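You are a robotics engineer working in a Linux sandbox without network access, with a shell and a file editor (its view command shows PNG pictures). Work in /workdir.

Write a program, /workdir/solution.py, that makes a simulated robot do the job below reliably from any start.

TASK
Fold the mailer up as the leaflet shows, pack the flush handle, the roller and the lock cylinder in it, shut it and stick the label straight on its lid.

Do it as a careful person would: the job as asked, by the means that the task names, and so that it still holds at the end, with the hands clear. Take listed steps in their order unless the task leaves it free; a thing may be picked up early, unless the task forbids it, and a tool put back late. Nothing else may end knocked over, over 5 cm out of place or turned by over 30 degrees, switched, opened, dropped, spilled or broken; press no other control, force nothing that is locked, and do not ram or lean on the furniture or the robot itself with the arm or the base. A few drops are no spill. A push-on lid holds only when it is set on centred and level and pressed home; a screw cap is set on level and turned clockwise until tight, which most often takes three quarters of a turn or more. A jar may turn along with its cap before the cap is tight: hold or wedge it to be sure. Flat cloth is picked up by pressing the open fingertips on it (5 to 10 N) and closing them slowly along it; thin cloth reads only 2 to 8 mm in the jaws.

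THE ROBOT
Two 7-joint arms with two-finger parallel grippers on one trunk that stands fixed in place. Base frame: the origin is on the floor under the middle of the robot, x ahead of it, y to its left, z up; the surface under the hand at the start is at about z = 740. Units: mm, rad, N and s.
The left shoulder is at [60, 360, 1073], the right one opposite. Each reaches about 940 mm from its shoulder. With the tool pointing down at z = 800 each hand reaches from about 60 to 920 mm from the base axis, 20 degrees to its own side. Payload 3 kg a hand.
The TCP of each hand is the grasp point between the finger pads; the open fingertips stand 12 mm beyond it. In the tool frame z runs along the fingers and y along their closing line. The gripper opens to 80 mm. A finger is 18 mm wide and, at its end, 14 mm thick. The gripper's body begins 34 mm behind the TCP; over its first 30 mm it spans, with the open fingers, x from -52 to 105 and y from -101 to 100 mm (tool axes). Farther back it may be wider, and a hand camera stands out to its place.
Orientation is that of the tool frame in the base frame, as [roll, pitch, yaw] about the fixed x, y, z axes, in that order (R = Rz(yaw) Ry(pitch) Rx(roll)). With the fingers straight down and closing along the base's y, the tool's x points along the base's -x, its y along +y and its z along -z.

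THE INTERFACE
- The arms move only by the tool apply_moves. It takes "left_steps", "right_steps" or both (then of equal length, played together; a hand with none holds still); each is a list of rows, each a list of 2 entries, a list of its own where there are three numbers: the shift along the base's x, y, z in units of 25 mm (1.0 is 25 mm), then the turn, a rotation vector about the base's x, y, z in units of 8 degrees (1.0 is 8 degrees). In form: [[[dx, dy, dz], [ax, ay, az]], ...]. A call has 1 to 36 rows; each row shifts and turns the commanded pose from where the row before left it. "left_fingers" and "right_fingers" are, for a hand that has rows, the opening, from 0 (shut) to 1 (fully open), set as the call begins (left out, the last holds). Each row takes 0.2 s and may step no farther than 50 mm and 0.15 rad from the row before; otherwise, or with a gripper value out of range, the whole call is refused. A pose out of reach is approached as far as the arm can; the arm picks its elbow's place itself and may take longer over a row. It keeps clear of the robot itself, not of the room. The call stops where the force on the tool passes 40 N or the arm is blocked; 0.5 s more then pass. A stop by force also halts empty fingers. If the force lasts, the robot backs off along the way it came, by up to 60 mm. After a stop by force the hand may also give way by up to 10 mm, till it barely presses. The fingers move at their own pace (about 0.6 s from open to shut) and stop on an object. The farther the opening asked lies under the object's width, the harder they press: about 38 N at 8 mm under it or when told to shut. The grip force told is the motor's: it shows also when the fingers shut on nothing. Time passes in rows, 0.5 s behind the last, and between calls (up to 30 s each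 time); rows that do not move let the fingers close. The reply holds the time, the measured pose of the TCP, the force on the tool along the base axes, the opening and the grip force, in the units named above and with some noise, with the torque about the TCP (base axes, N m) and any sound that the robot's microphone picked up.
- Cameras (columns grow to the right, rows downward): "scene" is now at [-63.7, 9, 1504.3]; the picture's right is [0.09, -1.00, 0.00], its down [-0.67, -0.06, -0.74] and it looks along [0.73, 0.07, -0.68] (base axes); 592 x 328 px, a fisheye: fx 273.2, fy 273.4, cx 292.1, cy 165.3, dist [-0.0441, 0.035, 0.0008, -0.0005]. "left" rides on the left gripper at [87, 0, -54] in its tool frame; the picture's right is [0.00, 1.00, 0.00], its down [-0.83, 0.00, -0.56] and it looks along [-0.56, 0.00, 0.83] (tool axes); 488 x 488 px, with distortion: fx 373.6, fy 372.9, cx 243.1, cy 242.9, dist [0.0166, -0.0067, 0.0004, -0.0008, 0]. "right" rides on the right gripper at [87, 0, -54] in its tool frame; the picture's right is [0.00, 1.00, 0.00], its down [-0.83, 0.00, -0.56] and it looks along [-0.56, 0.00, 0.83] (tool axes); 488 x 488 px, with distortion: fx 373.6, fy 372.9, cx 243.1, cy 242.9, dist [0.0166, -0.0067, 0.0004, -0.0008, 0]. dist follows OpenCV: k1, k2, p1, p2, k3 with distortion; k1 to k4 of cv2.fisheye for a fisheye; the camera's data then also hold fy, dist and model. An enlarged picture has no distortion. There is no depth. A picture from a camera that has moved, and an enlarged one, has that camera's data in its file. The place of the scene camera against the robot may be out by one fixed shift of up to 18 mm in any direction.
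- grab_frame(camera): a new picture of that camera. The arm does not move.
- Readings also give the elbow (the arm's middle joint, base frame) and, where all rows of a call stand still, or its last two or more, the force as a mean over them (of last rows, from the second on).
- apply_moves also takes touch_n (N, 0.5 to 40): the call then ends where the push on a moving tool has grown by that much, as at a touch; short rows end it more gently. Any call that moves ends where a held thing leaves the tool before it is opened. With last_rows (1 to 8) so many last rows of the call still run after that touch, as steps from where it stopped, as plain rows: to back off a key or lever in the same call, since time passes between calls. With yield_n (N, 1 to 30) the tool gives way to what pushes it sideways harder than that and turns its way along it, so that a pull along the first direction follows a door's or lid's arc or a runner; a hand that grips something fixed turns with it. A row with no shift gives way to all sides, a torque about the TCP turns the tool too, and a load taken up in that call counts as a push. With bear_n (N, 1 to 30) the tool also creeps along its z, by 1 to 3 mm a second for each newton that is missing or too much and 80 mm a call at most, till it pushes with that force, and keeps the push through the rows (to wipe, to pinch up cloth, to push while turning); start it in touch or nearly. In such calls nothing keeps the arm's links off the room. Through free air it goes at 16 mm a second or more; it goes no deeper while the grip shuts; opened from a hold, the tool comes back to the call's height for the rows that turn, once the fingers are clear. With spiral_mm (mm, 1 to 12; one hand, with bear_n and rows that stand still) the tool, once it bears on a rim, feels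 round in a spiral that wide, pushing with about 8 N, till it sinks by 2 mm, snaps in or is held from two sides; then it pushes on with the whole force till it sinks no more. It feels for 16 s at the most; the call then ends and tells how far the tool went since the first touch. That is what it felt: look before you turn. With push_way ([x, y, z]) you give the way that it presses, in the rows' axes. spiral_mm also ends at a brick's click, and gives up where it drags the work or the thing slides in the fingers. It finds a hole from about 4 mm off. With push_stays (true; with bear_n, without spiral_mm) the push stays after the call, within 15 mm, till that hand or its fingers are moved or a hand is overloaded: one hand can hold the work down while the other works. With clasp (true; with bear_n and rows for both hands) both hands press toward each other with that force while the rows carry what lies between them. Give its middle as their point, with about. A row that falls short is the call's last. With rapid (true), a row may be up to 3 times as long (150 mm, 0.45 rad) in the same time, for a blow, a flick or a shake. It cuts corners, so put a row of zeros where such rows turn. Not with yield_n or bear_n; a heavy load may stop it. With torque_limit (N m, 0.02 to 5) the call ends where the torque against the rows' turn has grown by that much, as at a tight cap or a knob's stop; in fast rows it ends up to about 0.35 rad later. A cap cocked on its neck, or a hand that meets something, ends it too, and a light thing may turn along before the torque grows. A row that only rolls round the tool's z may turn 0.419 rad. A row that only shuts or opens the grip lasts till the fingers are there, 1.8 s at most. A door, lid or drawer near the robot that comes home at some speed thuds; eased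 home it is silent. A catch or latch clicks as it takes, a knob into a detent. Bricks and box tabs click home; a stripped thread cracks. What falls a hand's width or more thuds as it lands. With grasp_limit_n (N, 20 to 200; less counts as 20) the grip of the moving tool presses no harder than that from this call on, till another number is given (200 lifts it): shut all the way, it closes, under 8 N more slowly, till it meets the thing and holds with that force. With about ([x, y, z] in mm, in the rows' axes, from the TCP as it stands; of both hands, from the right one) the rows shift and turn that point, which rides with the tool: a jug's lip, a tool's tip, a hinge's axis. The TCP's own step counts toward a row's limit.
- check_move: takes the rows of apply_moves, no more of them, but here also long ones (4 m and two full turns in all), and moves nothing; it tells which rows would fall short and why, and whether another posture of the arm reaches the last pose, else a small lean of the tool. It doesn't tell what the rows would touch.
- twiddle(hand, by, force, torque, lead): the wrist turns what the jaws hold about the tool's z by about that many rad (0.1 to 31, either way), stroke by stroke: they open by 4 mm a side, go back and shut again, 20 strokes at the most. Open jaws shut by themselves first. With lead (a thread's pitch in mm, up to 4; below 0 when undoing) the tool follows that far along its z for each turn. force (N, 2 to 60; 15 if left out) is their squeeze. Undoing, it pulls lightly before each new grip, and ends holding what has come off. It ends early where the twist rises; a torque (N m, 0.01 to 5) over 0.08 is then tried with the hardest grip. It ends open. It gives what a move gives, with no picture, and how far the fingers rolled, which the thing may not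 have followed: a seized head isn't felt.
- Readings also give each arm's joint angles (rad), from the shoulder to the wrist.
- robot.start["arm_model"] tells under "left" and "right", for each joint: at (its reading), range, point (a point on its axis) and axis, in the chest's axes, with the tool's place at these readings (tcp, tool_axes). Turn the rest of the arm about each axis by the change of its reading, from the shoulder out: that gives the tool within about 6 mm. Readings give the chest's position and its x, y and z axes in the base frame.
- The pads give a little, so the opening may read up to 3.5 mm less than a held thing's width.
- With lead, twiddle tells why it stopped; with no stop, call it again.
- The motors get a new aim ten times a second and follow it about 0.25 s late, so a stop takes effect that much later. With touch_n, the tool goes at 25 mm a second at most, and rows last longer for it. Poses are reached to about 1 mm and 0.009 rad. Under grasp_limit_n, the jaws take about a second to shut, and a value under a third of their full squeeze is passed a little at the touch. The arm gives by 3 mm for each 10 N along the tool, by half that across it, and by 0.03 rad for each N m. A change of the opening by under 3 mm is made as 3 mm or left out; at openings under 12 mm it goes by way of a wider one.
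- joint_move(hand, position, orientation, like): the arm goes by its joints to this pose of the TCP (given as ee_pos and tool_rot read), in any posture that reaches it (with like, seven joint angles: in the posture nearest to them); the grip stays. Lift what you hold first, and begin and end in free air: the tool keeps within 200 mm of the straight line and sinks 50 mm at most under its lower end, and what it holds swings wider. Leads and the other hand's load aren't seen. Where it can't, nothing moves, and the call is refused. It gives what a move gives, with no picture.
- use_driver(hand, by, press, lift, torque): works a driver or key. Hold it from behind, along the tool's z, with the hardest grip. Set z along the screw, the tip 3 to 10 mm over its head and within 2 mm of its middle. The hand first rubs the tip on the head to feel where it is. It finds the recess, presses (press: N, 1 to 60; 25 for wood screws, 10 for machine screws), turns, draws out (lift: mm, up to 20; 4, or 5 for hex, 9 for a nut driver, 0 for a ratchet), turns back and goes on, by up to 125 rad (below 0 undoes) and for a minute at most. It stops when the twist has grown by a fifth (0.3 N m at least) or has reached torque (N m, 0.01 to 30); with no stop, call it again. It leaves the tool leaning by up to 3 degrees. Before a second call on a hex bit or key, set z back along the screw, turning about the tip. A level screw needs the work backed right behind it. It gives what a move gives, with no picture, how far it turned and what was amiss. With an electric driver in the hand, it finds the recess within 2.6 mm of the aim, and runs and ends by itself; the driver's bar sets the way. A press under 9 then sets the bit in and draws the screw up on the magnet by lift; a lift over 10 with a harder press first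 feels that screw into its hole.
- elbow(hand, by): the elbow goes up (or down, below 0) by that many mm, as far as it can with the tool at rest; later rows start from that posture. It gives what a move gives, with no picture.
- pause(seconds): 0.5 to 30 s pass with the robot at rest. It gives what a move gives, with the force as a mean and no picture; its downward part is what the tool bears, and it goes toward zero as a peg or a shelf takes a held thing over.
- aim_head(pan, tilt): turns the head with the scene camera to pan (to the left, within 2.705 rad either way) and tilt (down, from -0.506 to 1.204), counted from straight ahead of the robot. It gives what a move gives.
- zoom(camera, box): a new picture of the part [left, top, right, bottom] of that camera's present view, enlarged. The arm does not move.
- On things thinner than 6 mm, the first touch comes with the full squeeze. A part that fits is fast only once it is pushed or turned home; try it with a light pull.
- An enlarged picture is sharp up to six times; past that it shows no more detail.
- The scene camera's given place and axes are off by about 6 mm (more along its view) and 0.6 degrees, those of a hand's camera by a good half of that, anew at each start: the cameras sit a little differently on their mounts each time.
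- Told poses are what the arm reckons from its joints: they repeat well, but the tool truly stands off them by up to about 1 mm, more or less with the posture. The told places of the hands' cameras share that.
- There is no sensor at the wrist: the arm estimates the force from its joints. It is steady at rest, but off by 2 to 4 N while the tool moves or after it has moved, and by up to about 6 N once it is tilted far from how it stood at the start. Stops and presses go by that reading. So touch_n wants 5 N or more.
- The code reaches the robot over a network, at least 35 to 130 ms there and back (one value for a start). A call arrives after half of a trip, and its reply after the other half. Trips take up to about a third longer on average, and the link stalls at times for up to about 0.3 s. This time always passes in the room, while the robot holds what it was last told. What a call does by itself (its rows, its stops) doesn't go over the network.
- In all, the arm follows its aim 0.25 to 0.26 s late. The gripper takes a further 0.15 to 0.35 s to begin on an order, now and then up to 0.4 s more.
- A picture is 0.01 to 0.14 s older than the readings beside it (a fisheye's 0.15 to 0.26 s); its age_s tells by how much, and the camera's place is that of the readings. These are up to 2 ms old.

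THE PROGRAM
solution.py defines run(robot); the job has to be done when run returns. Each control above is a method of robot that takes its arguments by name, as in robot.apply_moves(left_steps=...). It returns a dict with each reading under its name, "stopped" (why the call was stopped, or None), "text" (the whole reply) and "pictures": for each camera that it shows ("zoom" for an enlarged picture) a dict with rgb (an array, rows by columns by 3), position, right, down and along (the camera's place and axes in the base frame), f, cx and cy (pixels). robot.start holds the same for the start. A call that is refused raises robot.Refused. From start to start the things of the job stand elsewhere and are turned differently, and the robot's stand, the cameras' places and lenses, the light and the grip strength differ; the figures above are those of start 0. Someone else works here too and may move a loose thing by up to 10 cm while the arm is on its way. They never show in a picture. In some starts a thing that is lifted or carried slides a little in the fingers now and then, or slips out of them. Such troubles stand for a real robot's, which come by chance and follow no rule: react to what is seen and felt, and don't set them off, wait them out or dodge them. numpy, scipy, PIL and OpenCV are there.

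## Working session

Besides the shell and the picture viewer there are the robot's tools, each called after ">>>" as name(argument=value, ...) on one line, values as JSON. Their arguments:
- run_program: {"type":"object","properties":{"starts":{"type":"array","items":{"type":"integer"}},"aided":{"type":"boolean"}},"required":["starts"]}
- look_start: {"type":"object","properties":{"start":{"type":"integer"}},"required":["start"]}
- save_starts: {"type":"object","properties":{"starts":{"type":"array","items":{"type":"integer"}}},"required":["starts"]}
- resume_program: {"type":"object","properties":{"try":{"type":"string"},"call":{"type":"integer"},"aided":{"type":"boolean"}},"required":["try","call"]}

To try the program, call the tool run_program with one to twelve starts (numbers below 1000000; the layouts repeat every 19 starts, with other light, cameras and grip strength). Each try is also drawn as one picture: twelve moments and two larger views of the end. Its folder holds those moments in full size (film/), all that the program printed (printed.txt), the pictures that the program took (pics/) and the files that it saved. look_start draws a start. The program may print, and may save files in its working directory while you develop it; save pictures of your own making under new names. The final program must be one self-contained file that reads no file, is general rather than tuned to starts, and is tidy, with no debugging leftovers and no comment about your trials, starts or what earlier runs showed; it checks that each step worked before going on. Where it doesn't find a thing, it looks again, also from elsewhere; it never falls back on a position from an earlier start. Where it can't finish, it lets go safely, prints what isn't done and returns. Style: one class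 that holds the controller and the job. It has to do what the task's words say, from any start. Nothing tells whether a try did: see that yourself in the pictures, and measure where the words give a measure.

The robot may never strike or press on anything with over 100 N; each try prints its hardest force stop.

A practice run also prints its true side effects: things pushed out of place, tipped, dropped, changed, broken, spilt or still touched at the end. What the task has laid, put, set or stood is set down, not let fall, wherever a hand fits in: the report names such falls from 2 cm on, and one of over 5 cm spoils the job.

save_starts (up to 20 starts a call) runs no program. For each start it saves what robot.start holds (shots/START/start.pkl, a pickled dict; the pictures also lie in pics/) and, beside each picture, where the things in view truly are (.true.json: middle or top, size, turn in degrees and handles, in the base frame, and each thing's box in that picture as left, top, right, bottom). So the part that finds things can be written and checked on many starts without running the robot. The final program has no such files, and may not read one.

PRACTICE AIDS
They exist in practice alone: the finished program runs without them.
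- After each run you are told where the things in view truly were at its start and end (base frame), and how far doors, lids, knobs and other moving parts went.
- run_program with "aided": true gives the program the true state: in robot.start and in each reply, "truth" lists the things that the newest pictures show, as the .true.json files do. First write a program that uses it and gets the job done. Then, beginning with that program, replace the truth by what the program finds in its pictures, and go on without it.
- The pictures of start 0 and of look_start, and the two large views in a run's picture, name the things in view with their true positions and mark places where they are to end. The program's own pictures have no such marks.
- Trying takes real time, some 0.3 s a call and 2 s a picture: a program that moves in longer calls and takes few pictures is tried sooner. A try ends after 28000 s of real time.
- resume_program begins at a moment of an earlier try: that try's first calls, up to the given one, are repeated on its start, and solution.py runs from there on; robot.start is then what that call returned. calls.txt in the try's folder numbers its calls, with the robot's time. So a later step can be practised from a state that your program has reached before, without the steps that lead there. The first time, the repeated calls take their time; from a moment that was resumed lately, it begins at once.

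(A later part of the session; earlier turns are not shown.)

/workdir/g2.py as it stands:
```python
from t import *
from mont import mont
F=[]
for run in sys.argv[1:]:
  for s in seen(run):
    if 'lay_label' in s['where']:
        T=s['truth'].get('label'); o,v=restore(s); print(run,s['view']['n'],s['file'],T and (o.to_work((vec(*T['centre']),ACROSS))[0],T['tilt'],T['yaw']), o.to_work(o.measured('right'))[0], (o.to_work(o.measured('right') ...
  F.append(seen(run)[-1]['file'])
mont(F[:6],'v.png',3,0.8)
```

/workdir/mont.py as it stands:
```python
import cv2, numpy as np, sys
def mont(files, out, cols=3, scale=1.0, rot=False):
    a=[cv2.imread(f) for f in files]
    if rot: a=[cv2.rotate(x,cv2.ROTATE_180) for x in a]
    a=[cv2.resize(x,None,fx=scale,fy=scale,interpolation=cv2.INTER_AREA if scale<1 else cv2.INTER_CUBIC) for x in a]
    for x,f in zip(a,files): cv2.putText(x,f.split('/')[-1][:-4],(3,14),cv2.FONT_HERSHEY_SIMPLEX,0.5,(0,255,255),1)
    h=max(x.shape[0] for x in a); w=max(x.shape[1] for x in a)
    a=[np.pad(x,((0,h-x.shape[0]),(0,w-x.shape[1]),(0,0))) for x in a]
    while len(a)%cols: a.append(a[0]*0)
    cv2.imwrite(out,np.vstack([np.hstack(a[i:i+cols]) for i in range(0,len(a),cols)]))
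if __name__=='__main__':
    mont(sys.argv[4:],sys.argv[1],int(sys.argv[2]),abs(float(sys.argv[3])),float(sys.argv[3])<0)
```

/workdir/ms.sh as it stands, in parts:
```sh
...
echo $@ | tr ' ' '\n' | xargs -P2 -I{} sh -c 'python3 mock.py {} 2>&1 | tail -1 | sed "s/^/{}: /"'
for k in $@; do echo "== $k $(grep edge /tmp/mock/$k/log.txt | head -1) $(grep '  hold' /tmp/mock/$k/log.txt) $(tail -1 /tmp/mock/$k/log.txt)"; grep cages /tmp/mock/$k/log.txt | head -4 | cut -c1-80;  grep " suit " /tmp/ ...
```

```bash
cd /workdir; for s in 5700 5701 5702 5703 5705 5707 5709 5712 5714 5716 5717 5718; do echo "== $s"; grep -E "STOP|Trouble|NOT|REFUSED|in_tray|Not done" runs/115_start$s/log.txt | sed 's/the force on the tool passed its limit at/F/; s/(the readin[a-z ]*//; s/array//' | cut -c1-170; done; python3 g2.py $(for s in 5700 5701 5702 5703 5705 5707 5709 5712 5714 5716 5717 5718; do echo 115_start$s; done)
```

```text
== 5700
Trouble in creasing the left inner wall: not folded far enough: left inner
  [320] STOP stopped in row 3 (right hand): the held thing left the tool; the commanded pose is now the @ roll_side:1664 < <genexpr>:1679 < lock_side:1679 < fold_right_si
  [323] STOP stopped in row 2 (right hand): the held thing left the tool; the commanded pose is now the @ roll_side:1667 < <genexpr>:1679 < lock_side:1679 < fold_right_si
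  [357] STOP stopped in row 3 (left hand): the held thing left the tool; the commanded pose is now the  @ roll_side:1664 < <genexpr>:1679 < lock_side:1679 < fold_left_sid
  [439] STOP stopped in row 7 (left hand): the force on the tool changed by as much as was asked; the c @ set_down:1326 < pack:1791
  [445] in_tray flush handle True (([-35.5,   8.7,  11. ]), 0, 0)
  [483] in_tray roller True (([56.7,  5.8, 11. ]), 0, 89)
  [504] in_tray lock cylinder True (([-21.2, -30.6,  10. ]), 8, 0)
  [586] STOP stopped in row 5 (right hand): the force on the tool changed by as much as was asked; the  @ press_label:1965
  [589] STOP stopped in row 5 (right hand): the force on the tool changed by as much as was asked; the  @ press_label:1965
  [592] STOP stopped in row 5 (right hand): the force on the tool changed by as much as was asked; the  @ press_label:1965
  [595] STOP stopped in row 5 (right hand): the force on the tool changed by as much as was asked; the  @ press_label:1965
== 5701
Trouble in making room: a hand fell short of its way
  [326] STOP stopped in row 3 (right hand): the held thing left the tool; the commanded pose is now the @ roll_side:1664 < <genexpr>:1679 < lock_side:1679 < fold_right_si
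  [361] STOP stopped in row 3 (left hand): the held thing left the tool; the commanded pose is now the  @ roll_side:1664 < <genexpr>:1679 < lock_side:1679 < fold_left_sid
  [366] STOP stopped in row 5 (left hand): F 40 N @ roll_side:1667 < <genexpr>:1679 < lock_side:1679 < fold_left_side:1703
  [466] in_tray flush handle True (([-35.6,   9. ,  11. ]), 0, -1)
  [487] in_tray roller True (([65.4, 11.6, 11. ]), 0, 90)
  [508] in_tray lock cylinder True (([-20.8, -28.9,  10. ]), 8, 0)
  [578] STOP stopped in row 14 (right hand): the force on the tool changed by as much as was asked; the @ lay_label:1929 < lay_label:2187 < put_label_on:1948
  [590] STOP stopped in row 5 (right hand): the force on the tool changed by as much as was asked; the  @ press_label:1965
  [593] STOP stopped in row 5 (right hand): the force on the tool changed by as much as was asked; the  @ press_label:1965
  [596] STOP stopped in row 5 (right hand): the force on the tool changed by as much as was asked; the  @ press_label:1965
  [599] STOP stopped in row 5 (right hand): the force on the tool changed by as much as was asked; the  @ press_label:1965
  [602] STOP stopped in row 5 (right hand): the force on the tool changed by as much as was asked; the  @ press_label:1965
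== 5702
Trouble in creasing the left inner wall: not folded far enough: left inner
  [311] STOP stopped in row 3 (right hand): the held thing left the tool; the commanded pose is now the @ roll_side:1664 < <genexpr>:1679 < lock_side:1679 < fold_right_si
  [313] STOP stopped in row 3 (right hand): the held thing left the tool; the commanded pose is now the @ roll_side:1664 < <genexpr>:1679 < lock_side:1679 < fold_right_si
  [315] STOP stopped in row 3 (right hand): the held thing left the tool; the commanded pose is now the @ roll_side:1664 < <genexpr>:1679 < lock_side:1679 < fold_right_si
  [353] STOP stopped in row 3 (left hand): F 40 N @ roll_side:1667 < <genexpr>:1679 < lock_side:1679 < fold_left_side:1703
  [437] in_tray flush handle True (([-33.7,   8.5,  11. ]), 0, -1)
  [458] in_tray roller True (([66.3, 10.5, 11. ]), 0, -90)
  [482] in_tray lock cylinder True (([-21.5, -31.1,  10. ]), 8, -1)
  [549] STOP stopped in row 12 (right hand): the force on the tool changed by as much as was asked; the @ lay_label:1929 < lay_label:2187 < put_label_on:1948
  [561] STOP stopped in row 5 (right hand): the force on the tool changed by as much as was asked; the  @ press_label:1965
  [564] STOP stopped in row 5 (right hand): the force on the tool changed by as much as was asked; the  @ press_label:1965
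  [567] STOP stopped in row 5 (right hand): the force on the tool changed by as much as was asked; the  @ press_label:1965
  [570] STOP stopped in row 5 (right hand): the force on the tool changed by as much as was asked; the  @ press_label:1965
  [573] STOP stopped in row 5 (right hand): the force on the tool changed by as much as was asked; the  @ press_label:1965
== 5703
  [308] STOP stopped in row 3 (right hand): the held thing left the tool; the commanded pose is now the @ roll_side:1664 < <genexpr>:1679 < lock_side:1679 < fold_right_si
  [312] STOP stopped in row 4 (right hand): the held thing left the tool; the commanded pose is now the @ roll_side:1667 < <genexpr>:1679 < lock_side:1679 < fold_right_si
  [314] STOP stopped in row 1 (right hand): F 40 N @ roll_side:1667 < <genexpr>:1679 < lock_side:1679 < fold_right_side:1694
  [434] in_tray flush handle True (([-32.6,   7. ,  11. ]), 0, 2)
  [458] in_tray roller True (([57.9,  6. , 11. ]), 0, 90)
  [480] in_tray lock cylinder True (([-20.7, -27.5,  10. ]), 8, 0)
  [548] STOP stopped in row 14 (right hand): the force on the tool changed by as much as was asked; the @ lay_label:1929 < lay_label:2187 < put_label_on:1948
  [561] STOP stopped in row 5 (right hand): the force on the tool changed by as much as was asked; the  @ press_label:1965
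  [564] STOP stopped in row 5 (right hand): the force on the tool changed by as much as was asked; the  @ press_label:1965
  [567] STOP stopped in row 5 (right hand): the force on the tool changed by as much as was asked; the  @ press_label:1965
  [570] STOP stopped in row 5 (right hand): the force on the tool changed by as much as was asked; the  @ press_label:1965
  [573] STOP stopped in row 5 (right hand): the force on the tool changed by as much as was asked; the  @ press_label:1965
== 5705
  [293] STOP stopped in row 3 (right hand): the held thing left the tool; the commanded pose is now the @ roll_side:1664 < <genexpr>:1679 < lock_side:1679 < fold_right_si
  [331] STOP stopped in row 3 (left hand): the held thing left the tool; the commanded pose is now the  @ roll_side:1664 < <genexpr>:1679 < lock_side:1679 < fold_left_sid
  [419] in_tray flush handle True (([-35.9,   8.8,  11. ]), 0, 0)
  [440] in_tray roller True (([65.1, 10.5, 11. ]), 0, -89)
  [475] in_tray lock cylinder True (([-20.2, -28.2,  10. ]), 8, 0)
  [544] STOP stopped in row 12 (right hand): the force on the tool changed by as much as was asked; the @ lay_label:1929 < lay_label:2187 < put_label_on:1948
  [557] STOP stopped in row 5 (right hand): the force on the tool changed by as much as was asked; the  @ press_label:1965
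  [560] STOP stopped in row 5 (right hand): the force on the tool changed by as much as was asked; the  @ press_label:1965
  [563] STOP stopped in row 5 (right hand): the force on the tool changed by as much as was asked; the  @ press_label:1965
  [566] STOP stopped in row 5 (right hand): the force on the tool changed by as much as was asked; the  @ press_label:1965
  [569] STOP stopped in row 5 (right hand): the force on the tool changed by as much as was asked; the  @ press_label:1965
== 5707
  [307] STOP stopped in row 3 (right hand): the held thing left the tool; the commanded pose is now the @ roll_side:1664 < <genexpr>:1679 < lock_side:1679 < fold_right_si
  [308] STOP stopped in row 1 (right hand): the held thing left the tool; the commanded pose is now the @ roll_side:1664 < <genexpr>:1679 < lock_side:1679 < fold_right_si
  [309] STOP stopped in row 3 (right hand): the held thing left the tool; the commanded pose is now the @ roll_side:1664 < <genexpr>:1679 < lock_side:1679 < fold_right_si
  [345] STOP stopped in row 3 (left hand): the held thing left the tool; the commanded pose is now the  @ roll_side:1664 < <genexpr>:1679 < lock_side:1679 < fold_left_sid
  [348] STOP stopped in row 6 (left hand): the held thing left the tool; the commanded pose is now the  @ roll_side:1667 < <genexpr>:1679 < lock_side:1679 < fold_left_sid
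  [433] in_tray flush handle True (([-31.6,   7.2,  11. ]), 0, 0)
  [454] in_tray roller True (([63.9, 13.8, 11. ]), 0, 90)
  [475] in_tray lock cylinder True (([-19.2, -25.6,  10. ]), 8, 0)
  [544] STOP stopped in row 13 (right hand): the force on the tool changed by as much as was asked; the @ lay_label:1929 < lay_label:2187 < put_label_on:1948
  [556] STOP stopped in row 5 (right hand): the force on the tool changed by as much as was asked; the  @ press_label:1965
  [559] STOP stopped in row 5 (right hand): the force on the tool changed by as much as was asked; the  @ press_label:1965
  [562] STOP stopped in row 5 (right hand): the force on the tool changed by as much as was asked; the  @ press_label:1965
  [565] STOP stopped in row 5 (right hand): the force on the tool changed by as much as was asked; the  @ press_label:1965
  [568] STOP stopped in row 5 (right hand): the force on the tool changed by as much as was asked; the  @ press_label:1965
== 5709
  [295] STOP stopped in row 3 (right hand): the held thing left the tool; the commanded pose is now the @ roll_side:1664 < <genexpr>:1679 < lock_side:1679 < fold_right_si
  [297] STOP stopped in row 3 (right hand): the held thing left the tool; the commanded pose is now the @ roll_side:1664 < <genexpr>:1679 < lock_side:1679 < fold_right_si
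  [301] STOP stopped in row 10 (right hand): F 40 N @ roll_side:1667 < <genexpr>:1679 < lock_side:1679 < fold_right_side:1694
  [339] STOP stopped in row 2 (left hand): F 40 N @ roll_side:1667 < <genexpr>:1679 < lock_side:1679 < fold_left_side:1703
  [422] in_tray flush handle True (([-35.1,   8.6,  11. ]), 0, -1)
  [459] in_tray roller True (([64.9, 11.2, 11. ]), 0, -89)
  [480] in_tray lock cylinder True (([-20.9, -31.9,  10. ]), 8, 0)
  [549] STOP stopped in row 12 (right hand): the force on the tool changed by as much as was asked; the @ lay_label:1929 < lay_label:2187 < put_label_on:1948
  [562] STOP stopped in row 5 (right hand): the force on the tool changed by as much as was asked; the  @ press_label:1965
  [565] STOP stopped in row 5 (right hand): the force on the tool changed by as much as was asked; the  @ press_label:1965
  [568] STOP stopped in row 5 (right hand): the force on the tool changed by as much as was asked; the  @ press_label:1965
  [571] STOP stopped in row 5 (right hand): the force on the tool changed by as much as was asked; the  @ press_label:1965
  [574] STOP stopped in row 5 (right hand): the force on the tool changed by as much as was asked; the  @ press_label:1965
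== 5712
  [295] STOP stopped in row 3 (right hand): the held thing left the tool; the commanded pose is now the @ roll_side:1664 < <genexpr>:1679 < lock_side:1679 < fold_right_si
  [419] in_tray flush handle True (([-33.2,   7.1,  11. ]), 0, 0)
  [441] in_tray roller True (([66.9, 11.2, 11. ]), 0, -89)
  [462] in_tray lock cylinder True (([-19.6, -28.5,  10. ]), 8, 1)
  [532] STOP stopped in row 13 (right hand): the force on the tool changed by as much as was asked; the @ lay_label:1929 < lay_label:2187 < put_label_on:1948
  [545] STOP stopped in row 5 (right hand): the force on the tool changed by as much as was asked; the  @ press_label:1965
  [548] STOP stopped in row 5 (right hand): the force on the tool changed by as much as was asked; the  @ press_label:1965
  [551] STOP stopped in row 5 (right hand): the force on the tool changed by as much as was asked; the  @ press_label:1965
  [554] STOP stopped in row 5 (right hand): the force on the tool changed by as much as was asked; the  @ press_label:1965
  [557] STOP stopped in row 5 (right hand): the force on the tool changed by as much as was asked; the  @ press_label:1965
== 5714
  [296] STOP stopped in row 3 (right hand): the held thing left the tool; the commanded pose is now the @ roll_side:1664 < <genexpr>:1679 < lock_side:1679 < fold_right_si
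  [428] in_tray flush handle True (([-31.9,   7.8,  11. ]), 0, -1)
  [449] in_tray roller True (([65.3, 11.7, 11. ]), 0, -87)
  [471] in_tray lock cylinder True (([-20. , -32.2,  10. ]), 8, 0)
  [540] STOP stopped in row 13 (right hand): the force on the tool changed by as much as was asked; the @ lay_label:1929 < lay_label:2187 < put_label_on:1948
  [553] STOP stopped in row 5 (right hand): the force on the tool changed by as much as was asked; the  @ press_label:1965
  [556] STOP stopped in row 5 (right hand): the force on the tool changed by as much as was asked; the  @ press_label:1965
  [559] STOP stopped in row 5 (right hand): the force on the tool changed by as much as was asked; the  @ press_label:1965
  [562] STOP stopped in row 5 (right hand): the force on the tool changed by as much as was asked; the  @ press_label:1965
  [565] STOP stopped in row 5 (right hand): the force on the tool changed by as much as was asked; the  @ press_label:1965
== 5716
  [95] STOP stopped in row 4 (left hand): F 40 N @ raise_flap:1469 < crease_inner_wall:1490
Trouble in creasing the right inner wall: stopped in row 4 (left hand): F 40 N ); the commanded pose is now the measured one
Trouble in creasing the left inner wall: not folded far enough: left inner
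  [184] STOP stopped in row 5 (left hand): F 40 N @ raise_flap:1469
Trouble in folding the right back ear: stopped in row 5 (left hand): F 40 N ); the commanded pose is now the measured one
  [340] STOP stopped in row 3 (right hand): the held thing left the tool; the commanded pose is now the @ roll_side:1664 < <genexpr>:1679 < lock_side:1679 < fold_right_si
  [342] STOP stopped in row 3 (right hand): the held thing left the tool; the commanded pose is now the @ roll_side:1664 < <genexpr>:1679 < lock_side:1679 < fold_right_si
  [343] STOP stopped in row 1 (right hand): the held thing left the tool; the commanded pose is now the @ roll_side:1664 < <genexpr>:1679 < lock_side:1679 < fold_right_si
  [346] STOP stopped in row 1 (right hand): F 40 N @ roll_side:1667 < <genexpr>:1679 < lock_side:1679 < fold_right_side:1694
  [379] STOP stopped in row 3 (left hand): the held thing left the tool; the commanded pose is now the  @ roll_side:1664 < <genexpr>:1679 < lock_side:1679 < fold_left_sid
  [380] STOP stopped in row 1 (left hand): the held thing left the tool; the commanded pose is now the  @ roll_side:1664 < <genexpr>:1679 < lock_side:1679 < fold_left_sid
  [382] STOP stopped in row 10 (left hand): the held thing left the tool; the commanded pose is now the @ roll_side:1667 < <genexpr>:1679 < lock_side:1679 < fold_left_sid
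  [461] STOP stopped in row 7 (left hand): the force on the tool changed by as much as was asked; the c @ set_down:1326 < pack:1791
  [467] in_tray flush handle True (([-34. ,   7.8,  11. ]), 0, 0)
  [488] in_tray roller True (([56.4,  5.2, 11. ]), 0, -89)
  [509] in_tray lock cylinder True (([-20.1, -26. ,  10. ]), 8, 1)
  [578] STOP stopped in row 10 (right hand): the force on the tool changed by as much as was asked; the @ lay_label:1929 < lay_label:2187 < put_label_on:1948
  [591] STOP stopped in row 5 (right hand): the force on the tool changed by as much as was asked; the  @ press_label:1965
  [594] STOP stopped in row 5 (right hand): the force on the tool changed by as much as was asked; the  @ press_label:1965
  [597] STOP stopped in row 5 (right hand): the force on the tool changed by as much as was asked; the  @ press_label:1965
  [600] STOP stopped in row 5 (right hand): the force on the tool changed by as much as was asked; the  @ press_label:1965
  [603] STOP stopped in row 5 (right hand): the force on the tool changed by as much as was asked; the  @ press_label:1965
== 5717
  [298] STOP stopped in row 3 (right hand): the held thing left the tool; the commanded pose is now the @ roll_side:1664 < <genexpr>:1679 < lock_side:1679 < fold_right_si
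  [341] STOP stopped in row 5 (left hand): the held thing left the tool; the commanded pose is now the  @ roll_side:1667 < <genexpr>:1679 < lock_side:1679 < fold_left_sid
  [426] in_tray flush handle True (([-35.6,   8.2,  11. ]), 0, 0)
  [447] in_tray roller True (([57.4,  4.9, 11. ]), 0, 88)
  [482] in_tray lock cylinder True (([-19.4, -30.5,  10. ]), 8, -1)
  [551] STOP stopped in row 14 (right hand): the force on the tool changed by as much as was asked; the @ lay_label:1929 < lay_label:2187 < put_label_on:1948
  [564] STOP stopped in row 5 (right hand): the force on the tool changed by as much as was asked; the  @ press_label:1965
  [567] STOP stopped in row 5 (right hand): the force on the tool changed by as much as was asked; the  @ press_label:1965
  [570] STOP stopped in row 5 (right hand): the force on the tool changed by as much as was asked; the  @ press_label:1965
  [573] STOP stopped in row 5 (right hand): the force on the tool changed by as much as was asked; the  @ press_label:1965
  [576] STOP stopped in row 5 (right hand): the force on the tool changed by as much as was asked; the  @ press_label:1965
== 5718
  [288] STOP stopped in row 3 (right hand): the held thing left the tool; the commanded pose is now the @ roll_side:1664 < <genexpr>:1679 < lock_side:1679 < fold_right_si
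  [290] STOP stopped in row 3 (right hand): the held thing left the tool; the commanded pose is now the @ roll_side:1664 < <genexpr>:1679 < lock_side:1679 < fold_right_si
  [294] STOP stopped in row 1 (right hand): F 40 N @ roll_side:1667 < <genexpr>:1679 < lock_side:1679 < fold_right_side:1694
  [413] in_tray flush handle True (([-32.3,   7.7,  11. ]), 0, -1)
  [434] in_tray roller True (([56.7,  4.2, 11. ]), 0, 88)
  [455] in_tray lock cylinder True (([-20.9, -30. ,  10. ]), 8, 0)
  [524] STOP stopped in row 11 (right hand): the force on the tool changed by as much as was asked; the @ lay_label:1929 < lay_label:2187 < put_label_on:1948
  [536] STOP stopped in row 5 (right hand): the force on the tool changed by as much as was asked; the  @ press_label:1965
  [539] STOP stopped in row 5 (right hand): the force on the tool changed by as much as was asked; the  @ press_label:1965
  [542] STOP stopped in row 5 (right hand): the force on the tool changed by as much as was asked; the  @ press_label:1965
  [545] STOP stopped in row 5 (right hand): the force on the tool changed by as much as was asked; the  @ press_label:1965
  [548] STOP stopped in row 5 (right hand): the force on the tool changed by as much as was asked; the  @ press_label:1965
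```

View /workdir/v.png

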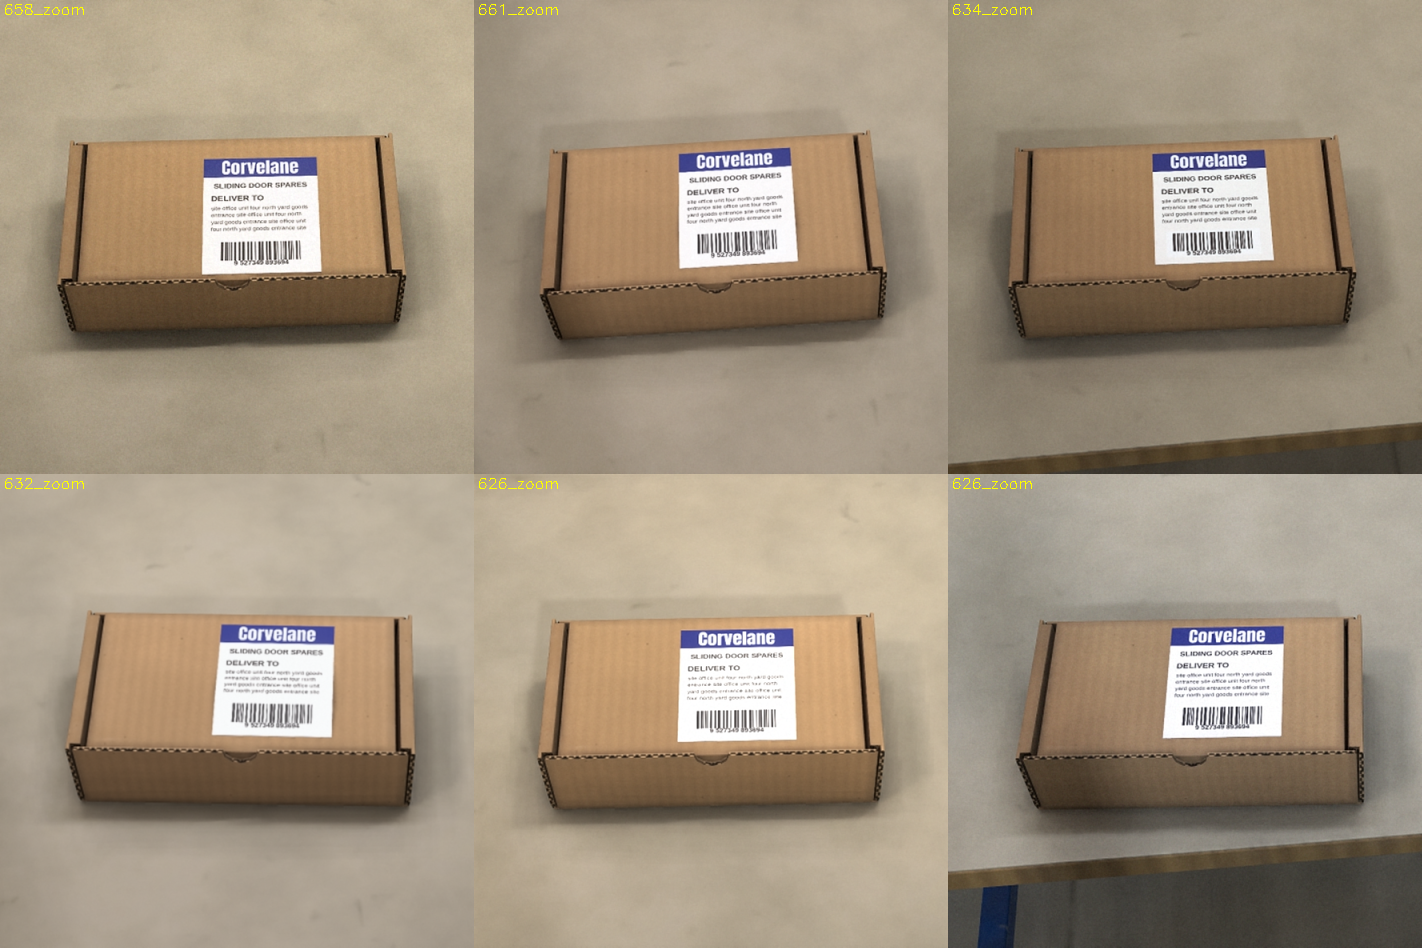

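```bash
cd /workdir && cat build.py && python3 build.py final && wc solution.py && awk '{ if (length($0) > 120) print FILENAME": "FNR": "length($0) }' solution.py | head -30
```

```text
import sys,glob,base64,zlib,pickle
# build.py [run ckname] | build.py final
core=''.join(open(f).read() for f in sorted(glob.glob('/workdir/src/[a-g]_*.py')))
if sys.argv[1:]==['final']: s=core
else:
    ck=''
    if len(sys.argv)>2:
        f=glob.glob('/workdir/runs/%s/ck_%s.pkl'%(sys.argv[1],sys.argv[2]))[0]
        ck=base64.b64encode(zlib.compress(open(f,'rb').read())).decode(); print(f,'call',pickle.load(open(f,'rb'))['n'])
    s=core+open('/workdir/src/z_dev.py').read()+'\nVERBOSE = False\n'+open('/workdir/exp.py').read()+'\nCHECKPOINT = %r\n'%ck
compile(s,'solution.py','exec'); open('/workdir/solution.py','w').write(s)
  2056  12698 106798 solution.py
solution.py: 422: 122
solution.py: 525: 122
solution.py: 638: 121
solution.py: 702: 121
solution.py: 953: 126
solution.py: 963: 123
solution.py: 968: 122
solution.py: 1050: 122
solution.py: 1053: 129
solution.py: 1228: 122
solution.py: 1503: 126
solution.py: 1505: 125
solution.py: 1650: 121
solution.py: 1667: 124
solution.py: 1671: 136
```

```bash
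cd /workdir && sed -n 1,420p solution.py
```

```text
"""Fold a roll-end mailer with two arms, pack it, shut it and label it.

Lengths are in mm and angles in degrees. A pose is a pair (position, rotation) of a
hand's TCP. Unless said otherwise it is given in the mailer's frame: the origin lies on
the table under the middle of the mailer's base, x runs to its right, y toward its lid.
"""
import itertools
import re
from contextlib import suppress
from functools import partial

import cv2
import numpy as np
from scipy.optimize import minimize
from scipy.spatial.transform import Rotation

TABLE = 740.0
CARD = 3.0
WRIST = 207.0
HANDS = ('left', 'right')
SIDE = {'left': -1, 'right': 1}
OTHER = {'left': 'right', 'right': 'left'}


def vec(*values):
    return np.array(values, float)


def sin(angle):
    return np.sin(np.radians(angle))


def cos(angle):
    return np.cos(np.radians(angle))


def wrap(angle, period=360):
    return (angle + period / 2) % period - period / 2


def turn(axis, angle):
    return Rotation.from_euler(axis, angle, degrees=True)


def axes(z, x):
    """The rotation whose z axis is z and whose x axis lies nearest to x."""
    z = np.array(z, float) / np.linalg.norm(z)
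    x = np.array(x, float) - z * np.dot(x, z)
    x /= np.linalg.norm(x)
    return Rotation.from_matrix(np.stack([x, np.cross(z, x), z], 1))


def at(point, rot, spot=(0, 0, 12)):
    """The pose that brings a spot of the tool (its fingertips, if not given) to a point."""
    return np.array(point, float) - rot.apply(np.array(spot, float)), rot


def about(pose, centre, rot):
    centre = np.array(centre, float)
    return centre + rot.apply(pose[0] - centre), rot * pose[1]


def shifted(pose, dx=0.0, dy=0.0, dz=0.0):
    return pose[0] + vec(dx, dy, dz), pose[1]


def back(pose, distance):
    """The pose drawn back along the fingers."""
    return pose[0] - pose[1].apply([0, 0, distance]), pose[1]


def stride(start, end, step, spin):
    """How many steps of at most step mm and spin rad lead from one pose to another."""
    return int(np.ceil(max(1, np.linalg.norm(end[0] - start[0]) / step,
                           (end[1] * start[1].inv()).magnitude() / spin)))


def between(start, end, count):
    """Evenly spaced poses after one pose, up to another."""
    twist = (end[1] * start[1].inv()).as_rotvec()
    return [(start[0] + (end[0] - start[0]) * share, Rotation.from_rotvec(twist * share) * start[1])
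            for share in np.arange(1, count + 1) / count]


def listed(path):
    return path if isinstance(path, list) else [path]


def apart(place, other):
    """How far, at most, the mailer's corners are from where they would be at another place."""
    return np.linalg.norm(place[:2] - other[:2]) + 2 * abs(wrap(place[2] - other[2]))


def corners(low, high):
    return np.array(list(itertools.product(*zip(low, high))), float)


def lattice(low, high, spacing=25):
    """Points that cover a rectangle on the table."""
    xs, ys = (np.linspace(a, b, int((b - a) / spacing) + 2) for a, b in zip(low, high))
    return np.array([(x, y, 0) for x in xs for y in ys])


def mirrored(half):
    return half + [(-x, y) for x, y in reversed(half)]


def blank_panels():
    """name: (parent, a point of its crease, the axis that folds it up, its flat outline)"""
    panels = {
        'base': (None, None, None, mirrored([(108.3, -56.5), (108.3, 56.5)])),
        'front': ('base', (0, -56.5), (-1, 0), mirrored([(104.8, -115.5), (104.8, -56.5)])),
        'back': ('base', (0, 56.5), (1, 0), mirrored([(104.8, 56.5), (104.8, 115.5)])),
        'lid': ('back', (0, 115.5), (1, 0), mirrored([(97, 115.5), (97, 225)])),
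        'tuck': ('lid', (0, 225), (1, 0),
                 mirrored([(91.5, 225), (91, 256), (88, 267), (80, 274.5), (69, 277)])),
    }
    ear = [(104.8, 58.5), (156, 60), (156, 97), (131, 111), (104.8, 113.5)]
    sides = {
        'back ear': ('back', 104.8, ear),
        'front ear': ('front', 104.8, [(x, -y) for x, y in ear]),
        'outer': ('base', 108.3, [(108.3, -57.5), (167.3, -57.5), (167.3, 57.5), (108.3, 57.5)]),
        'top': ('outer', 167.3, [(167.3, -54), (174.2, -54), (174.2, 54), (167.3, 54)]),
        'inner': ('top', 174.2, [(174.2, -53.5), (230.5, -51.5), (230.5, 51.5), (174.2, 53.5)]),
        'wing': ('lid', 97, [(97, 117), (107, 120.5), (120.5, 130), (136, 147.5), (146, 165),
                             (146, 201.5), (97, 216)]),
    }
    for hand, s in SIDE.items():
        for name, (parent, crease, outline) in sides.items():
            parent = parent if parent in panels else f'{hand} {parent}'
            panels[f'{hand} {name}'] = (parent, (s * crease, 0), (0, -s),
                                        [(s * x, y) for x, y in outline])
    return panels


def rim_of(panels, spacing=5.0):
    """Points along the rims of all panels: each one's panel, place, and way outward."""
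    names, points, outs = [], [], []
    for name, (_, _, _, outline) in panels.items():
        outline = np.array(outline, float)
        for start, end in zip(outline, np.roll(outline, -1, 0)):
            length = np.linalg.norm(end - start)
            out = (end - start)[::-1] * (1, -1) / length
            count = max(1, int(length / spacing))
            names += [name] * count
            points += [start + (end - start) * (i + 0.5) / count for i in range(count)]
            outs += [out * np.sign(out @ (start - outline.mean(0)))] * count
    return np.array(names), np.array(points), np.array(outs)


def inside(outline, points, margin=0.0):
    """Whether points lie within a convex outline, by a margin."""
    outline = np.array(outline, float)
    inward = (np.roll(outline, -1, 0) - outline)[:, ::-1] * (1, -1)
    inward /= np.linalg.norm(inward, axis=1, keepdims=True)
    inward *= np.sign(inward[0] @ (outline.mean(0) - outline[0]))
    return (points @ inward.T - (outline * inward).sum(1)).min(1) > margin


PANELS = blank_panels()
CREASES = [name for name in PANELS if name != 'base']
RIM_PANELS, RIM_POINTS, RIM_OUTS = rim_of(PANELS)
RIM_INDEX = np.array([list(PANELS).index(name) for name in RIM_PANELS])
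CUT = ~np.any([inside(panel[3], RIM_POINTS + 0.5 * RIM_OUTS) for panel in PANELS.values()], 0)
BLANK = np.array([(x, y, 0) for panel in PANELS.values() for x, y in panel[3]])


def hinged(frame, crease, axis, angle):
    """A frame (rotation matrix, shift) turned about a level line through a point of its own."""
    cross = np.array([[0, 0, axis[1]], [0, 0, -axis[0]], [-axis[1], axis[0], 0]], float)
    rot, crease = np.eye(3) + sin(angle) * cross + (1 - cos(angle)) * cross @ cross, vec(*crease, 0)
    return frame[0] @ rot, frame[1] + frame[0] @ (crease - rot @ crease)


def panel_frames(state):
    """The frames that take each flat panel to its place in the base frame.

    The lid's weight can tilt the base up about the back wall's crease, so that wall's
    angle counts from the table.
    """
    c, s = cos(state['yaw']), sin(state['yaw'])
    level = np.array([[c, -s, 0], [s, c, 0], [0, 0, 1]]), vec(state['x'], state['y'], TABLE + CARD / 2)
    frames = {'base': hinged(level, *PANELS['back'][1:3], -state['tilt'])}
    for name in CREASES:
        parent, crease, axis, _ = PANELS[name]
        frames[name] = hinged(level if name == 'back' else frames[parent], crease, axis, state[name])
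    return frames


def panel_points(frames, name, points, face=0):
    """Points of a flat panel in the base frame; face is 1 inside, -1 outside, 0 between."""
    rot, shift = frames[name]
    return np.array(points, float) @ rot[:, :2].T + shift + rot[:, 2] * face * CARD / 2


def rim_points(frames, face=0, offsets=0.0):
    """All points of the panels' rims in the base frame, maybe offset within their panels."""
    rots, shifts = (np.array(values)[RIM_INDEX] for values in zip(*(frames[name] for name in PANELS)))
    flat = np.column_stack([RIM_POINTS + offsets, np.broadcast_to(face * CARD / 2, len(RIM_POINTS))])
    return np.einsum('nij,nj->ni', rots, flat) + shifts


def hand_boxes(opening):
    """Boxes (low corner, high corner) in the tool frame that hold a hand, fingers first."""
    boxes = []
    for s in (-1, 1):
        for thick, z0, z1 in ((14, -7, 12), (24, -34, -7)):
            y0, y1 = sorted((s * opening / 2, s * (opening / 2 + thick)))
            boxes.append(((-10, y0, z0), (10, y1, z1)))
    return boxes + [((-22, -101, -66), (22, 101, -34)), ((-32, -101, -100), (32, 101, -48)),
                    ((-52, -18, -86), (-28, 18, -42)), ((28, -15, -85), (112, 15, -42)),
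                    ((-50, -50, -230), (50, 50, -100))]


def project(camera, points):
    """Pixel and depth of points of the base frame."""
    local = (np.asarray(points, float) - camera['position']) @ camera['axes']
    depth = local[..., 2]
    a, b = (local[..., i] / np.maximum(depth, 1e-3) for i in (0, 1))
    square = a * a + b * b
    if camera.get('model') == 'fisheye':
        radius = np.sqrt(square) + 1e-12
        angle = np.arctan(radius)
        gain = angle * np.polyval([*camera['dist'][::-1], 1], angle ** 2) / radius
        a, b = a * gain, b * gain
    elif camera.get('dist') is not None:
        k1, k2, p1, p2, k3 = camera['dist']
        gain = np.polyval([k3, k2, k1, 1], np.minimum(square, 1.5))
        a, b = (a * gain + 2 * p1 * a * b + p2 * (square + 2 * a * a),
                b * gain + 2 * p2 * a * b + p1 * (square + 2 * b * b))
    return np.stack([camera['f'] * a + camera['cx'],
                     camera.get('fy', camera['f']) * b + camera['cy']], -1), depth


def homography(view):
    """The matrix that takes a direction to its pixel in a picture without distortion."""
    return np.array([[view['f'], 0, view['cx']], [0, view['f'], view['cy']], [0, 0, 1]]) @ view['axes'].T


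def sample(image, pixels, outside=0.0):
    """An image's values at an array (rows, columns, 2) of pixels."""
    pixels = np.clip(pixels, -1e4, 1e4).astype(np.float32)
    return cv2.remap(image, pixels[..., 0], pixels[..., 1], cv2.INTER_LINEAR,
                     borderValue=(outside,) * 4)


def fill(mask, pixels, convex=False):
    """Paint a polygon, or the hull of some pixels, into a mask."""
    pixels = np.round(np.clip(pixels, -1e4, 1e4) * 16).astype(np.int32)
    cv2.fillPoly(mask, [cv2.convexHull(pixels) if convex else pixels], 1, shift=4)


def chroma(rgb, blur=0.8):
    """Redness and yellowness, which shadows hardly change, and the log of the brightness."""
    log = np.log(cv2.GaussianBlur(rgb.astype(np.float32), (0, 0), blur) + 4)
    return np.stack([log[..., 0] - log[..., 1], log[..., 1] - log[..., 2], log[..., 1]], -1)


def over(values, level, softness=0.1):
    """How far some values lie over a level, from 0 to 1."""
    return np.clip(0.5 + (values - level) / (2 * softness), 0, 1).astype(np.float32)


BALL = np.array([v / np.linalg.norm(v) for v in itertools.product((-1, 0, 1), repeat=3) if any(v)])
CARD_TINT = vec(0.12, 0.125)
CELL = 4.0
MAP = np.stack(np.meshgrid(np.arange(120, 960, CELL), np.arange(-760, 560, CELL), indexing='ij'), -1)
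ACROSS = axes([0, 0, -1], [0, -1, 0])
ALONG = {hand: axes([0, 0, -1], [s, 0, 0]) for hand, s in SIDE.items()}
NEUTRAL = axes([0, 0, -1], [-1, 0, 0])
# joint angles of a parked arm: with the elbow up, out by 55, 75 and 35 degrees, in by 15 and 25
POSTURES = (vec(0, -0.2, 0, 2.6, 0, 0.8, 0), vec(-1.86, 0.95, 1.82, 2.52, -1.01, 1.2, 0.63),
            vec(-1.76, 1.28, 1.81, 2.5, -1.21, 1.48, 0.75), vec(-2.01, 0.63, 1.91, 2.56, -0.74, 0.97, 0.45),
            vec(2.24, 0.35, -2.33, 2.59, 0.34, 0.83, -0.35), vec(1.99, 0.48, -2.08, 2.57, 0.54, 0.89, -0.5))
ITEMS = {'flush handle': (110, 32, 17), 'roller': (82, 23, 17), 'lock cylinder': (60, 32, 14)}
# width in the jaws, whether it is taken by its length, how far from its middle
GRIPS = {'flush handle': (32, False, 20), 'roller': (23, False, 0), 'lock cylinder': (60, True, 0)}
# in the tray: the fingertips' place, the hand's turn, how far the jaws part, a last shift
BERTHS = {'flush handle': ((-53, 8, 25.5), turn('x', 12) * ALONG['left'], 6.4, 0),
          'roller': ((60, 0, 19), ACROSS, 11, 9),
          'lock cylinder': ((-20, -28, 19), ACROSS, 8, 0)}
# a flap's length, where along it it is pushed, how far it is bent, the jaws' opening,
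# how far the hand tilts at the end and how far it leans from the start
FLAPS = {'inner': (55.8, 0, 172, 20, 0, 0), 'back ear': (51.2, 76, 143, 40, 15, 22)}
CAMERA_PLACE, CAMERA_VIEW = vec(87, 0, -54), vec(-0.56, 0, 0.83)
HAND_HULL = np.concatenate([corners(*box) for box in hand_boxes(80)])
HAND_POINTS = np.concatenate([lattice((-32, -101), (32, 101)), lattice((-52, -18), (112, 18))])
BLANK_POINTS = np.array([(x, y, 0) for x, y in RIM_POINTS[::4]] + list(BLANK))
WORK_LANES = lattice((-305, -60), (305, 148))
SQUEEZE_LANES = np.concatenate([lattice((-365, -34), (365, 34)), lattice((-282, -112), (282, 128))])
PIVOT = vec(0, 40, 0)
FRONT_CREASE, BACK_CREASE, LID_CREASE = vec(0, -56.5, 1.5), vec(0, 56.5, 1.5), vec(0, 56.5, 60.5)
LABEL = (76, 90)
LABEL_HEIGHT = 75.0
LABEL_CARRIED = 180.0  # the least height of the hand from which it hangs
LABEL_END = 30.0  # the stiff part at its near end
# ways to hold the label: how far the hand is swung round to the right, and its camera's side
HOLDS = ((0, 1), (20, 1), (0, -1), (25, -1), (45, -1))


def item_extent(name):
    """Half the length and width that an item may take up, the roller's wheels included."""
    return vec(49, 20) if name == 'roller' else vec(*ITEMS[name][:2]) / 2


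class Trouble(Exception):
    """A step did not go as it should."""
class MailerJob:
    """The controller and the job."""

    def __init__(self, robot):
        self.robot = robot
        self.reading = robot.start
        self.arms = robot.start['arm_model']
        self.chest = vec(*robot.start['chest position'])
        self.aim = {hand: self.measured(hand) for hand in HANDS}
        # the mailer's place (straight ahead until it is found), its creases, the errors of the cameras' mounts
        self.state = {'x': 480.0, 'y': 0.0, 'yaw': -90.0, 'tilt': 0.0, **dict.fromkeys(CREASES, 0.0),
                      **{(camera, i): 0.0 for camera in ('scene', *HANDS) for i in range(6)}}
        self.table_tint = {}
        self.table_light = {}
        self.items = {}
        self.overview = self.backdrop = self.label = None
        self.edge = self.room = self.head_room = self.off_way = None  # the table's near edge, and maps of it
        self.stage = self.work = None  # where the first fold is made, and where the rest
        self.taken = None  # where the item in the left hand was picked up
        self.hold = None  # how the label lies in the right hand
        self.tried = []  # grips on the flat blank or the label that were tried in vain
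        self.locked, self.fetched = set(), set()
        self.clicks = self.misses = 0
        self.work_in(0, 0, -90)

    # ---- frames and readings

    def work_in(self, x, y, yaw):
        """Give poses in the frame of a thing that stands at this place on the table."""
        self.origin, self.heading = vec(x, y, TABLE), turn('z', yaw)

    def work_on_mailer(self):
        self.work_in(*self.mailer_place())

    def mailer_place(self):
        return vec(self.state['x'], self.state['y'], self.state['yaw'])

    def to_base(self, pose):
        return self.origin + self.heading.apply(pose[0]), self.heading * pose[1]

    def to_work(self, pose):
        return self.heading.inv().apply(pose[0] - self.origin), self.heading.inv() * pose[1]

    def seen_from(self, place, pose):
        """Bring a pose from the frame of a thing at some place into the frame of the work."""
        return self.to_work((self.placed(pose[0], place), turn('z', place[2]) * pose[1]))

    def measured(self, hand):
        return (np.array(self.reading[hand + '_ee_pos'], float),
                Rotation.from_euler('xyz', self.reading[hand + '_tool_rot']))

    def now(self, hand):
        return self.to_work(self.aim[hand])

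    def joints(self, hand):
        return vec(*self.reading[hand + '_joint angles'])

    def opening(self, hand):
        return self.reading[hand + '_opening']

    def grips(self, hand):
        return self.reading[hand + '_finger_force'] > 5 and self.opening(hand) > 0.8

    def take(self, reading):
        self.reading = reading
        self.clicks += sum(line.count('click') for line in reading['text'].splitlines() if 'heard' in line)

    def settle(self, *hands):
        """Take a hand's aim from where it is, after a stop or so that no error adds up."""
        for hand in hands:
            self.aim[hand] = self.measured(hand)

    # ---- the arms' postures

    def arm_pose(self, hand, joints):
        """For some joint angles: the TCP's place and axes, its rates by joint, and the joints' places."""
        arm = self.arms[hand]
        rot, shift, points, ways = np.eye(3), np.zeros(3), [], []
        for point, axis, angle in zip(arm['point'], arm['axis'], joints - arm['at']):
            points.append(rot @ point + shift)
            ways.append(rot @ axis)
            swing = cv2.Rodrigues(ways[-1] * angle)[0]
            rot, shift = swing @ rot, swing @ (shift - points[-1]) + points[-1]
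        tcp = rot @ arm['tcp'] + shift
        rates = np.hstack([np.cross(ways, tcp - points) / 300, ways]).T
        return tcp + self.chest, rot @ np.transpose(arm['tool_axes']), rates, points + self.chest

    def follow(self, hand, joints, poses):
        """Lead an arm's model through poses of the base frame by the least motion of its joints.

        Returns the last joint angles and the arm's ease, which is under 1 if it comes near a
        joint's end, a singular posture, itself or the trunk.
        """
        low, high = np.transpose(self.arms[hand]['range'])
        ease = 1.0
        for position, rot in poses:
            for tries_left in range(4, -1, -1):
                tcp, tool, rates, points = self.arm_pose(hand, joints)
                error = np.r_[(position - tcp) / 300, cv2.Rodrigues(rot.as_matrix() @ tool.T)[0].ravel()]
                if error @ error < 1e-4 or not tries_left:
                    break
                joints = joints + rates.T @ np.linalg.solve(rates @ rates.T + 1e-3 * np.eye(6), error)
            fold = high[3] - 0.22 * min(np.sin(joints[4]), 0) ** 2 - joints[3]
            ease = min(ease, min(*(joints - low), *(high - joints), fold) / 0.12,
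                       np.linalg.svd(rates, compute_uv=False)[-1] / 0.3, (-SIDE[hand] * points[3, 1] - 40) / 120)
        return joints, ease

    def eases(self, hand, path, posture=None):
        """An arm's least ease up to each pose of a path: as it stands, or once parked in a posture."""
        last, joints = self.now(hand), self.joints(hand)
        if posture is not None:
            last, joints = self.parking(hand), self.parked_joints(hand, posture)
        eases = []
```

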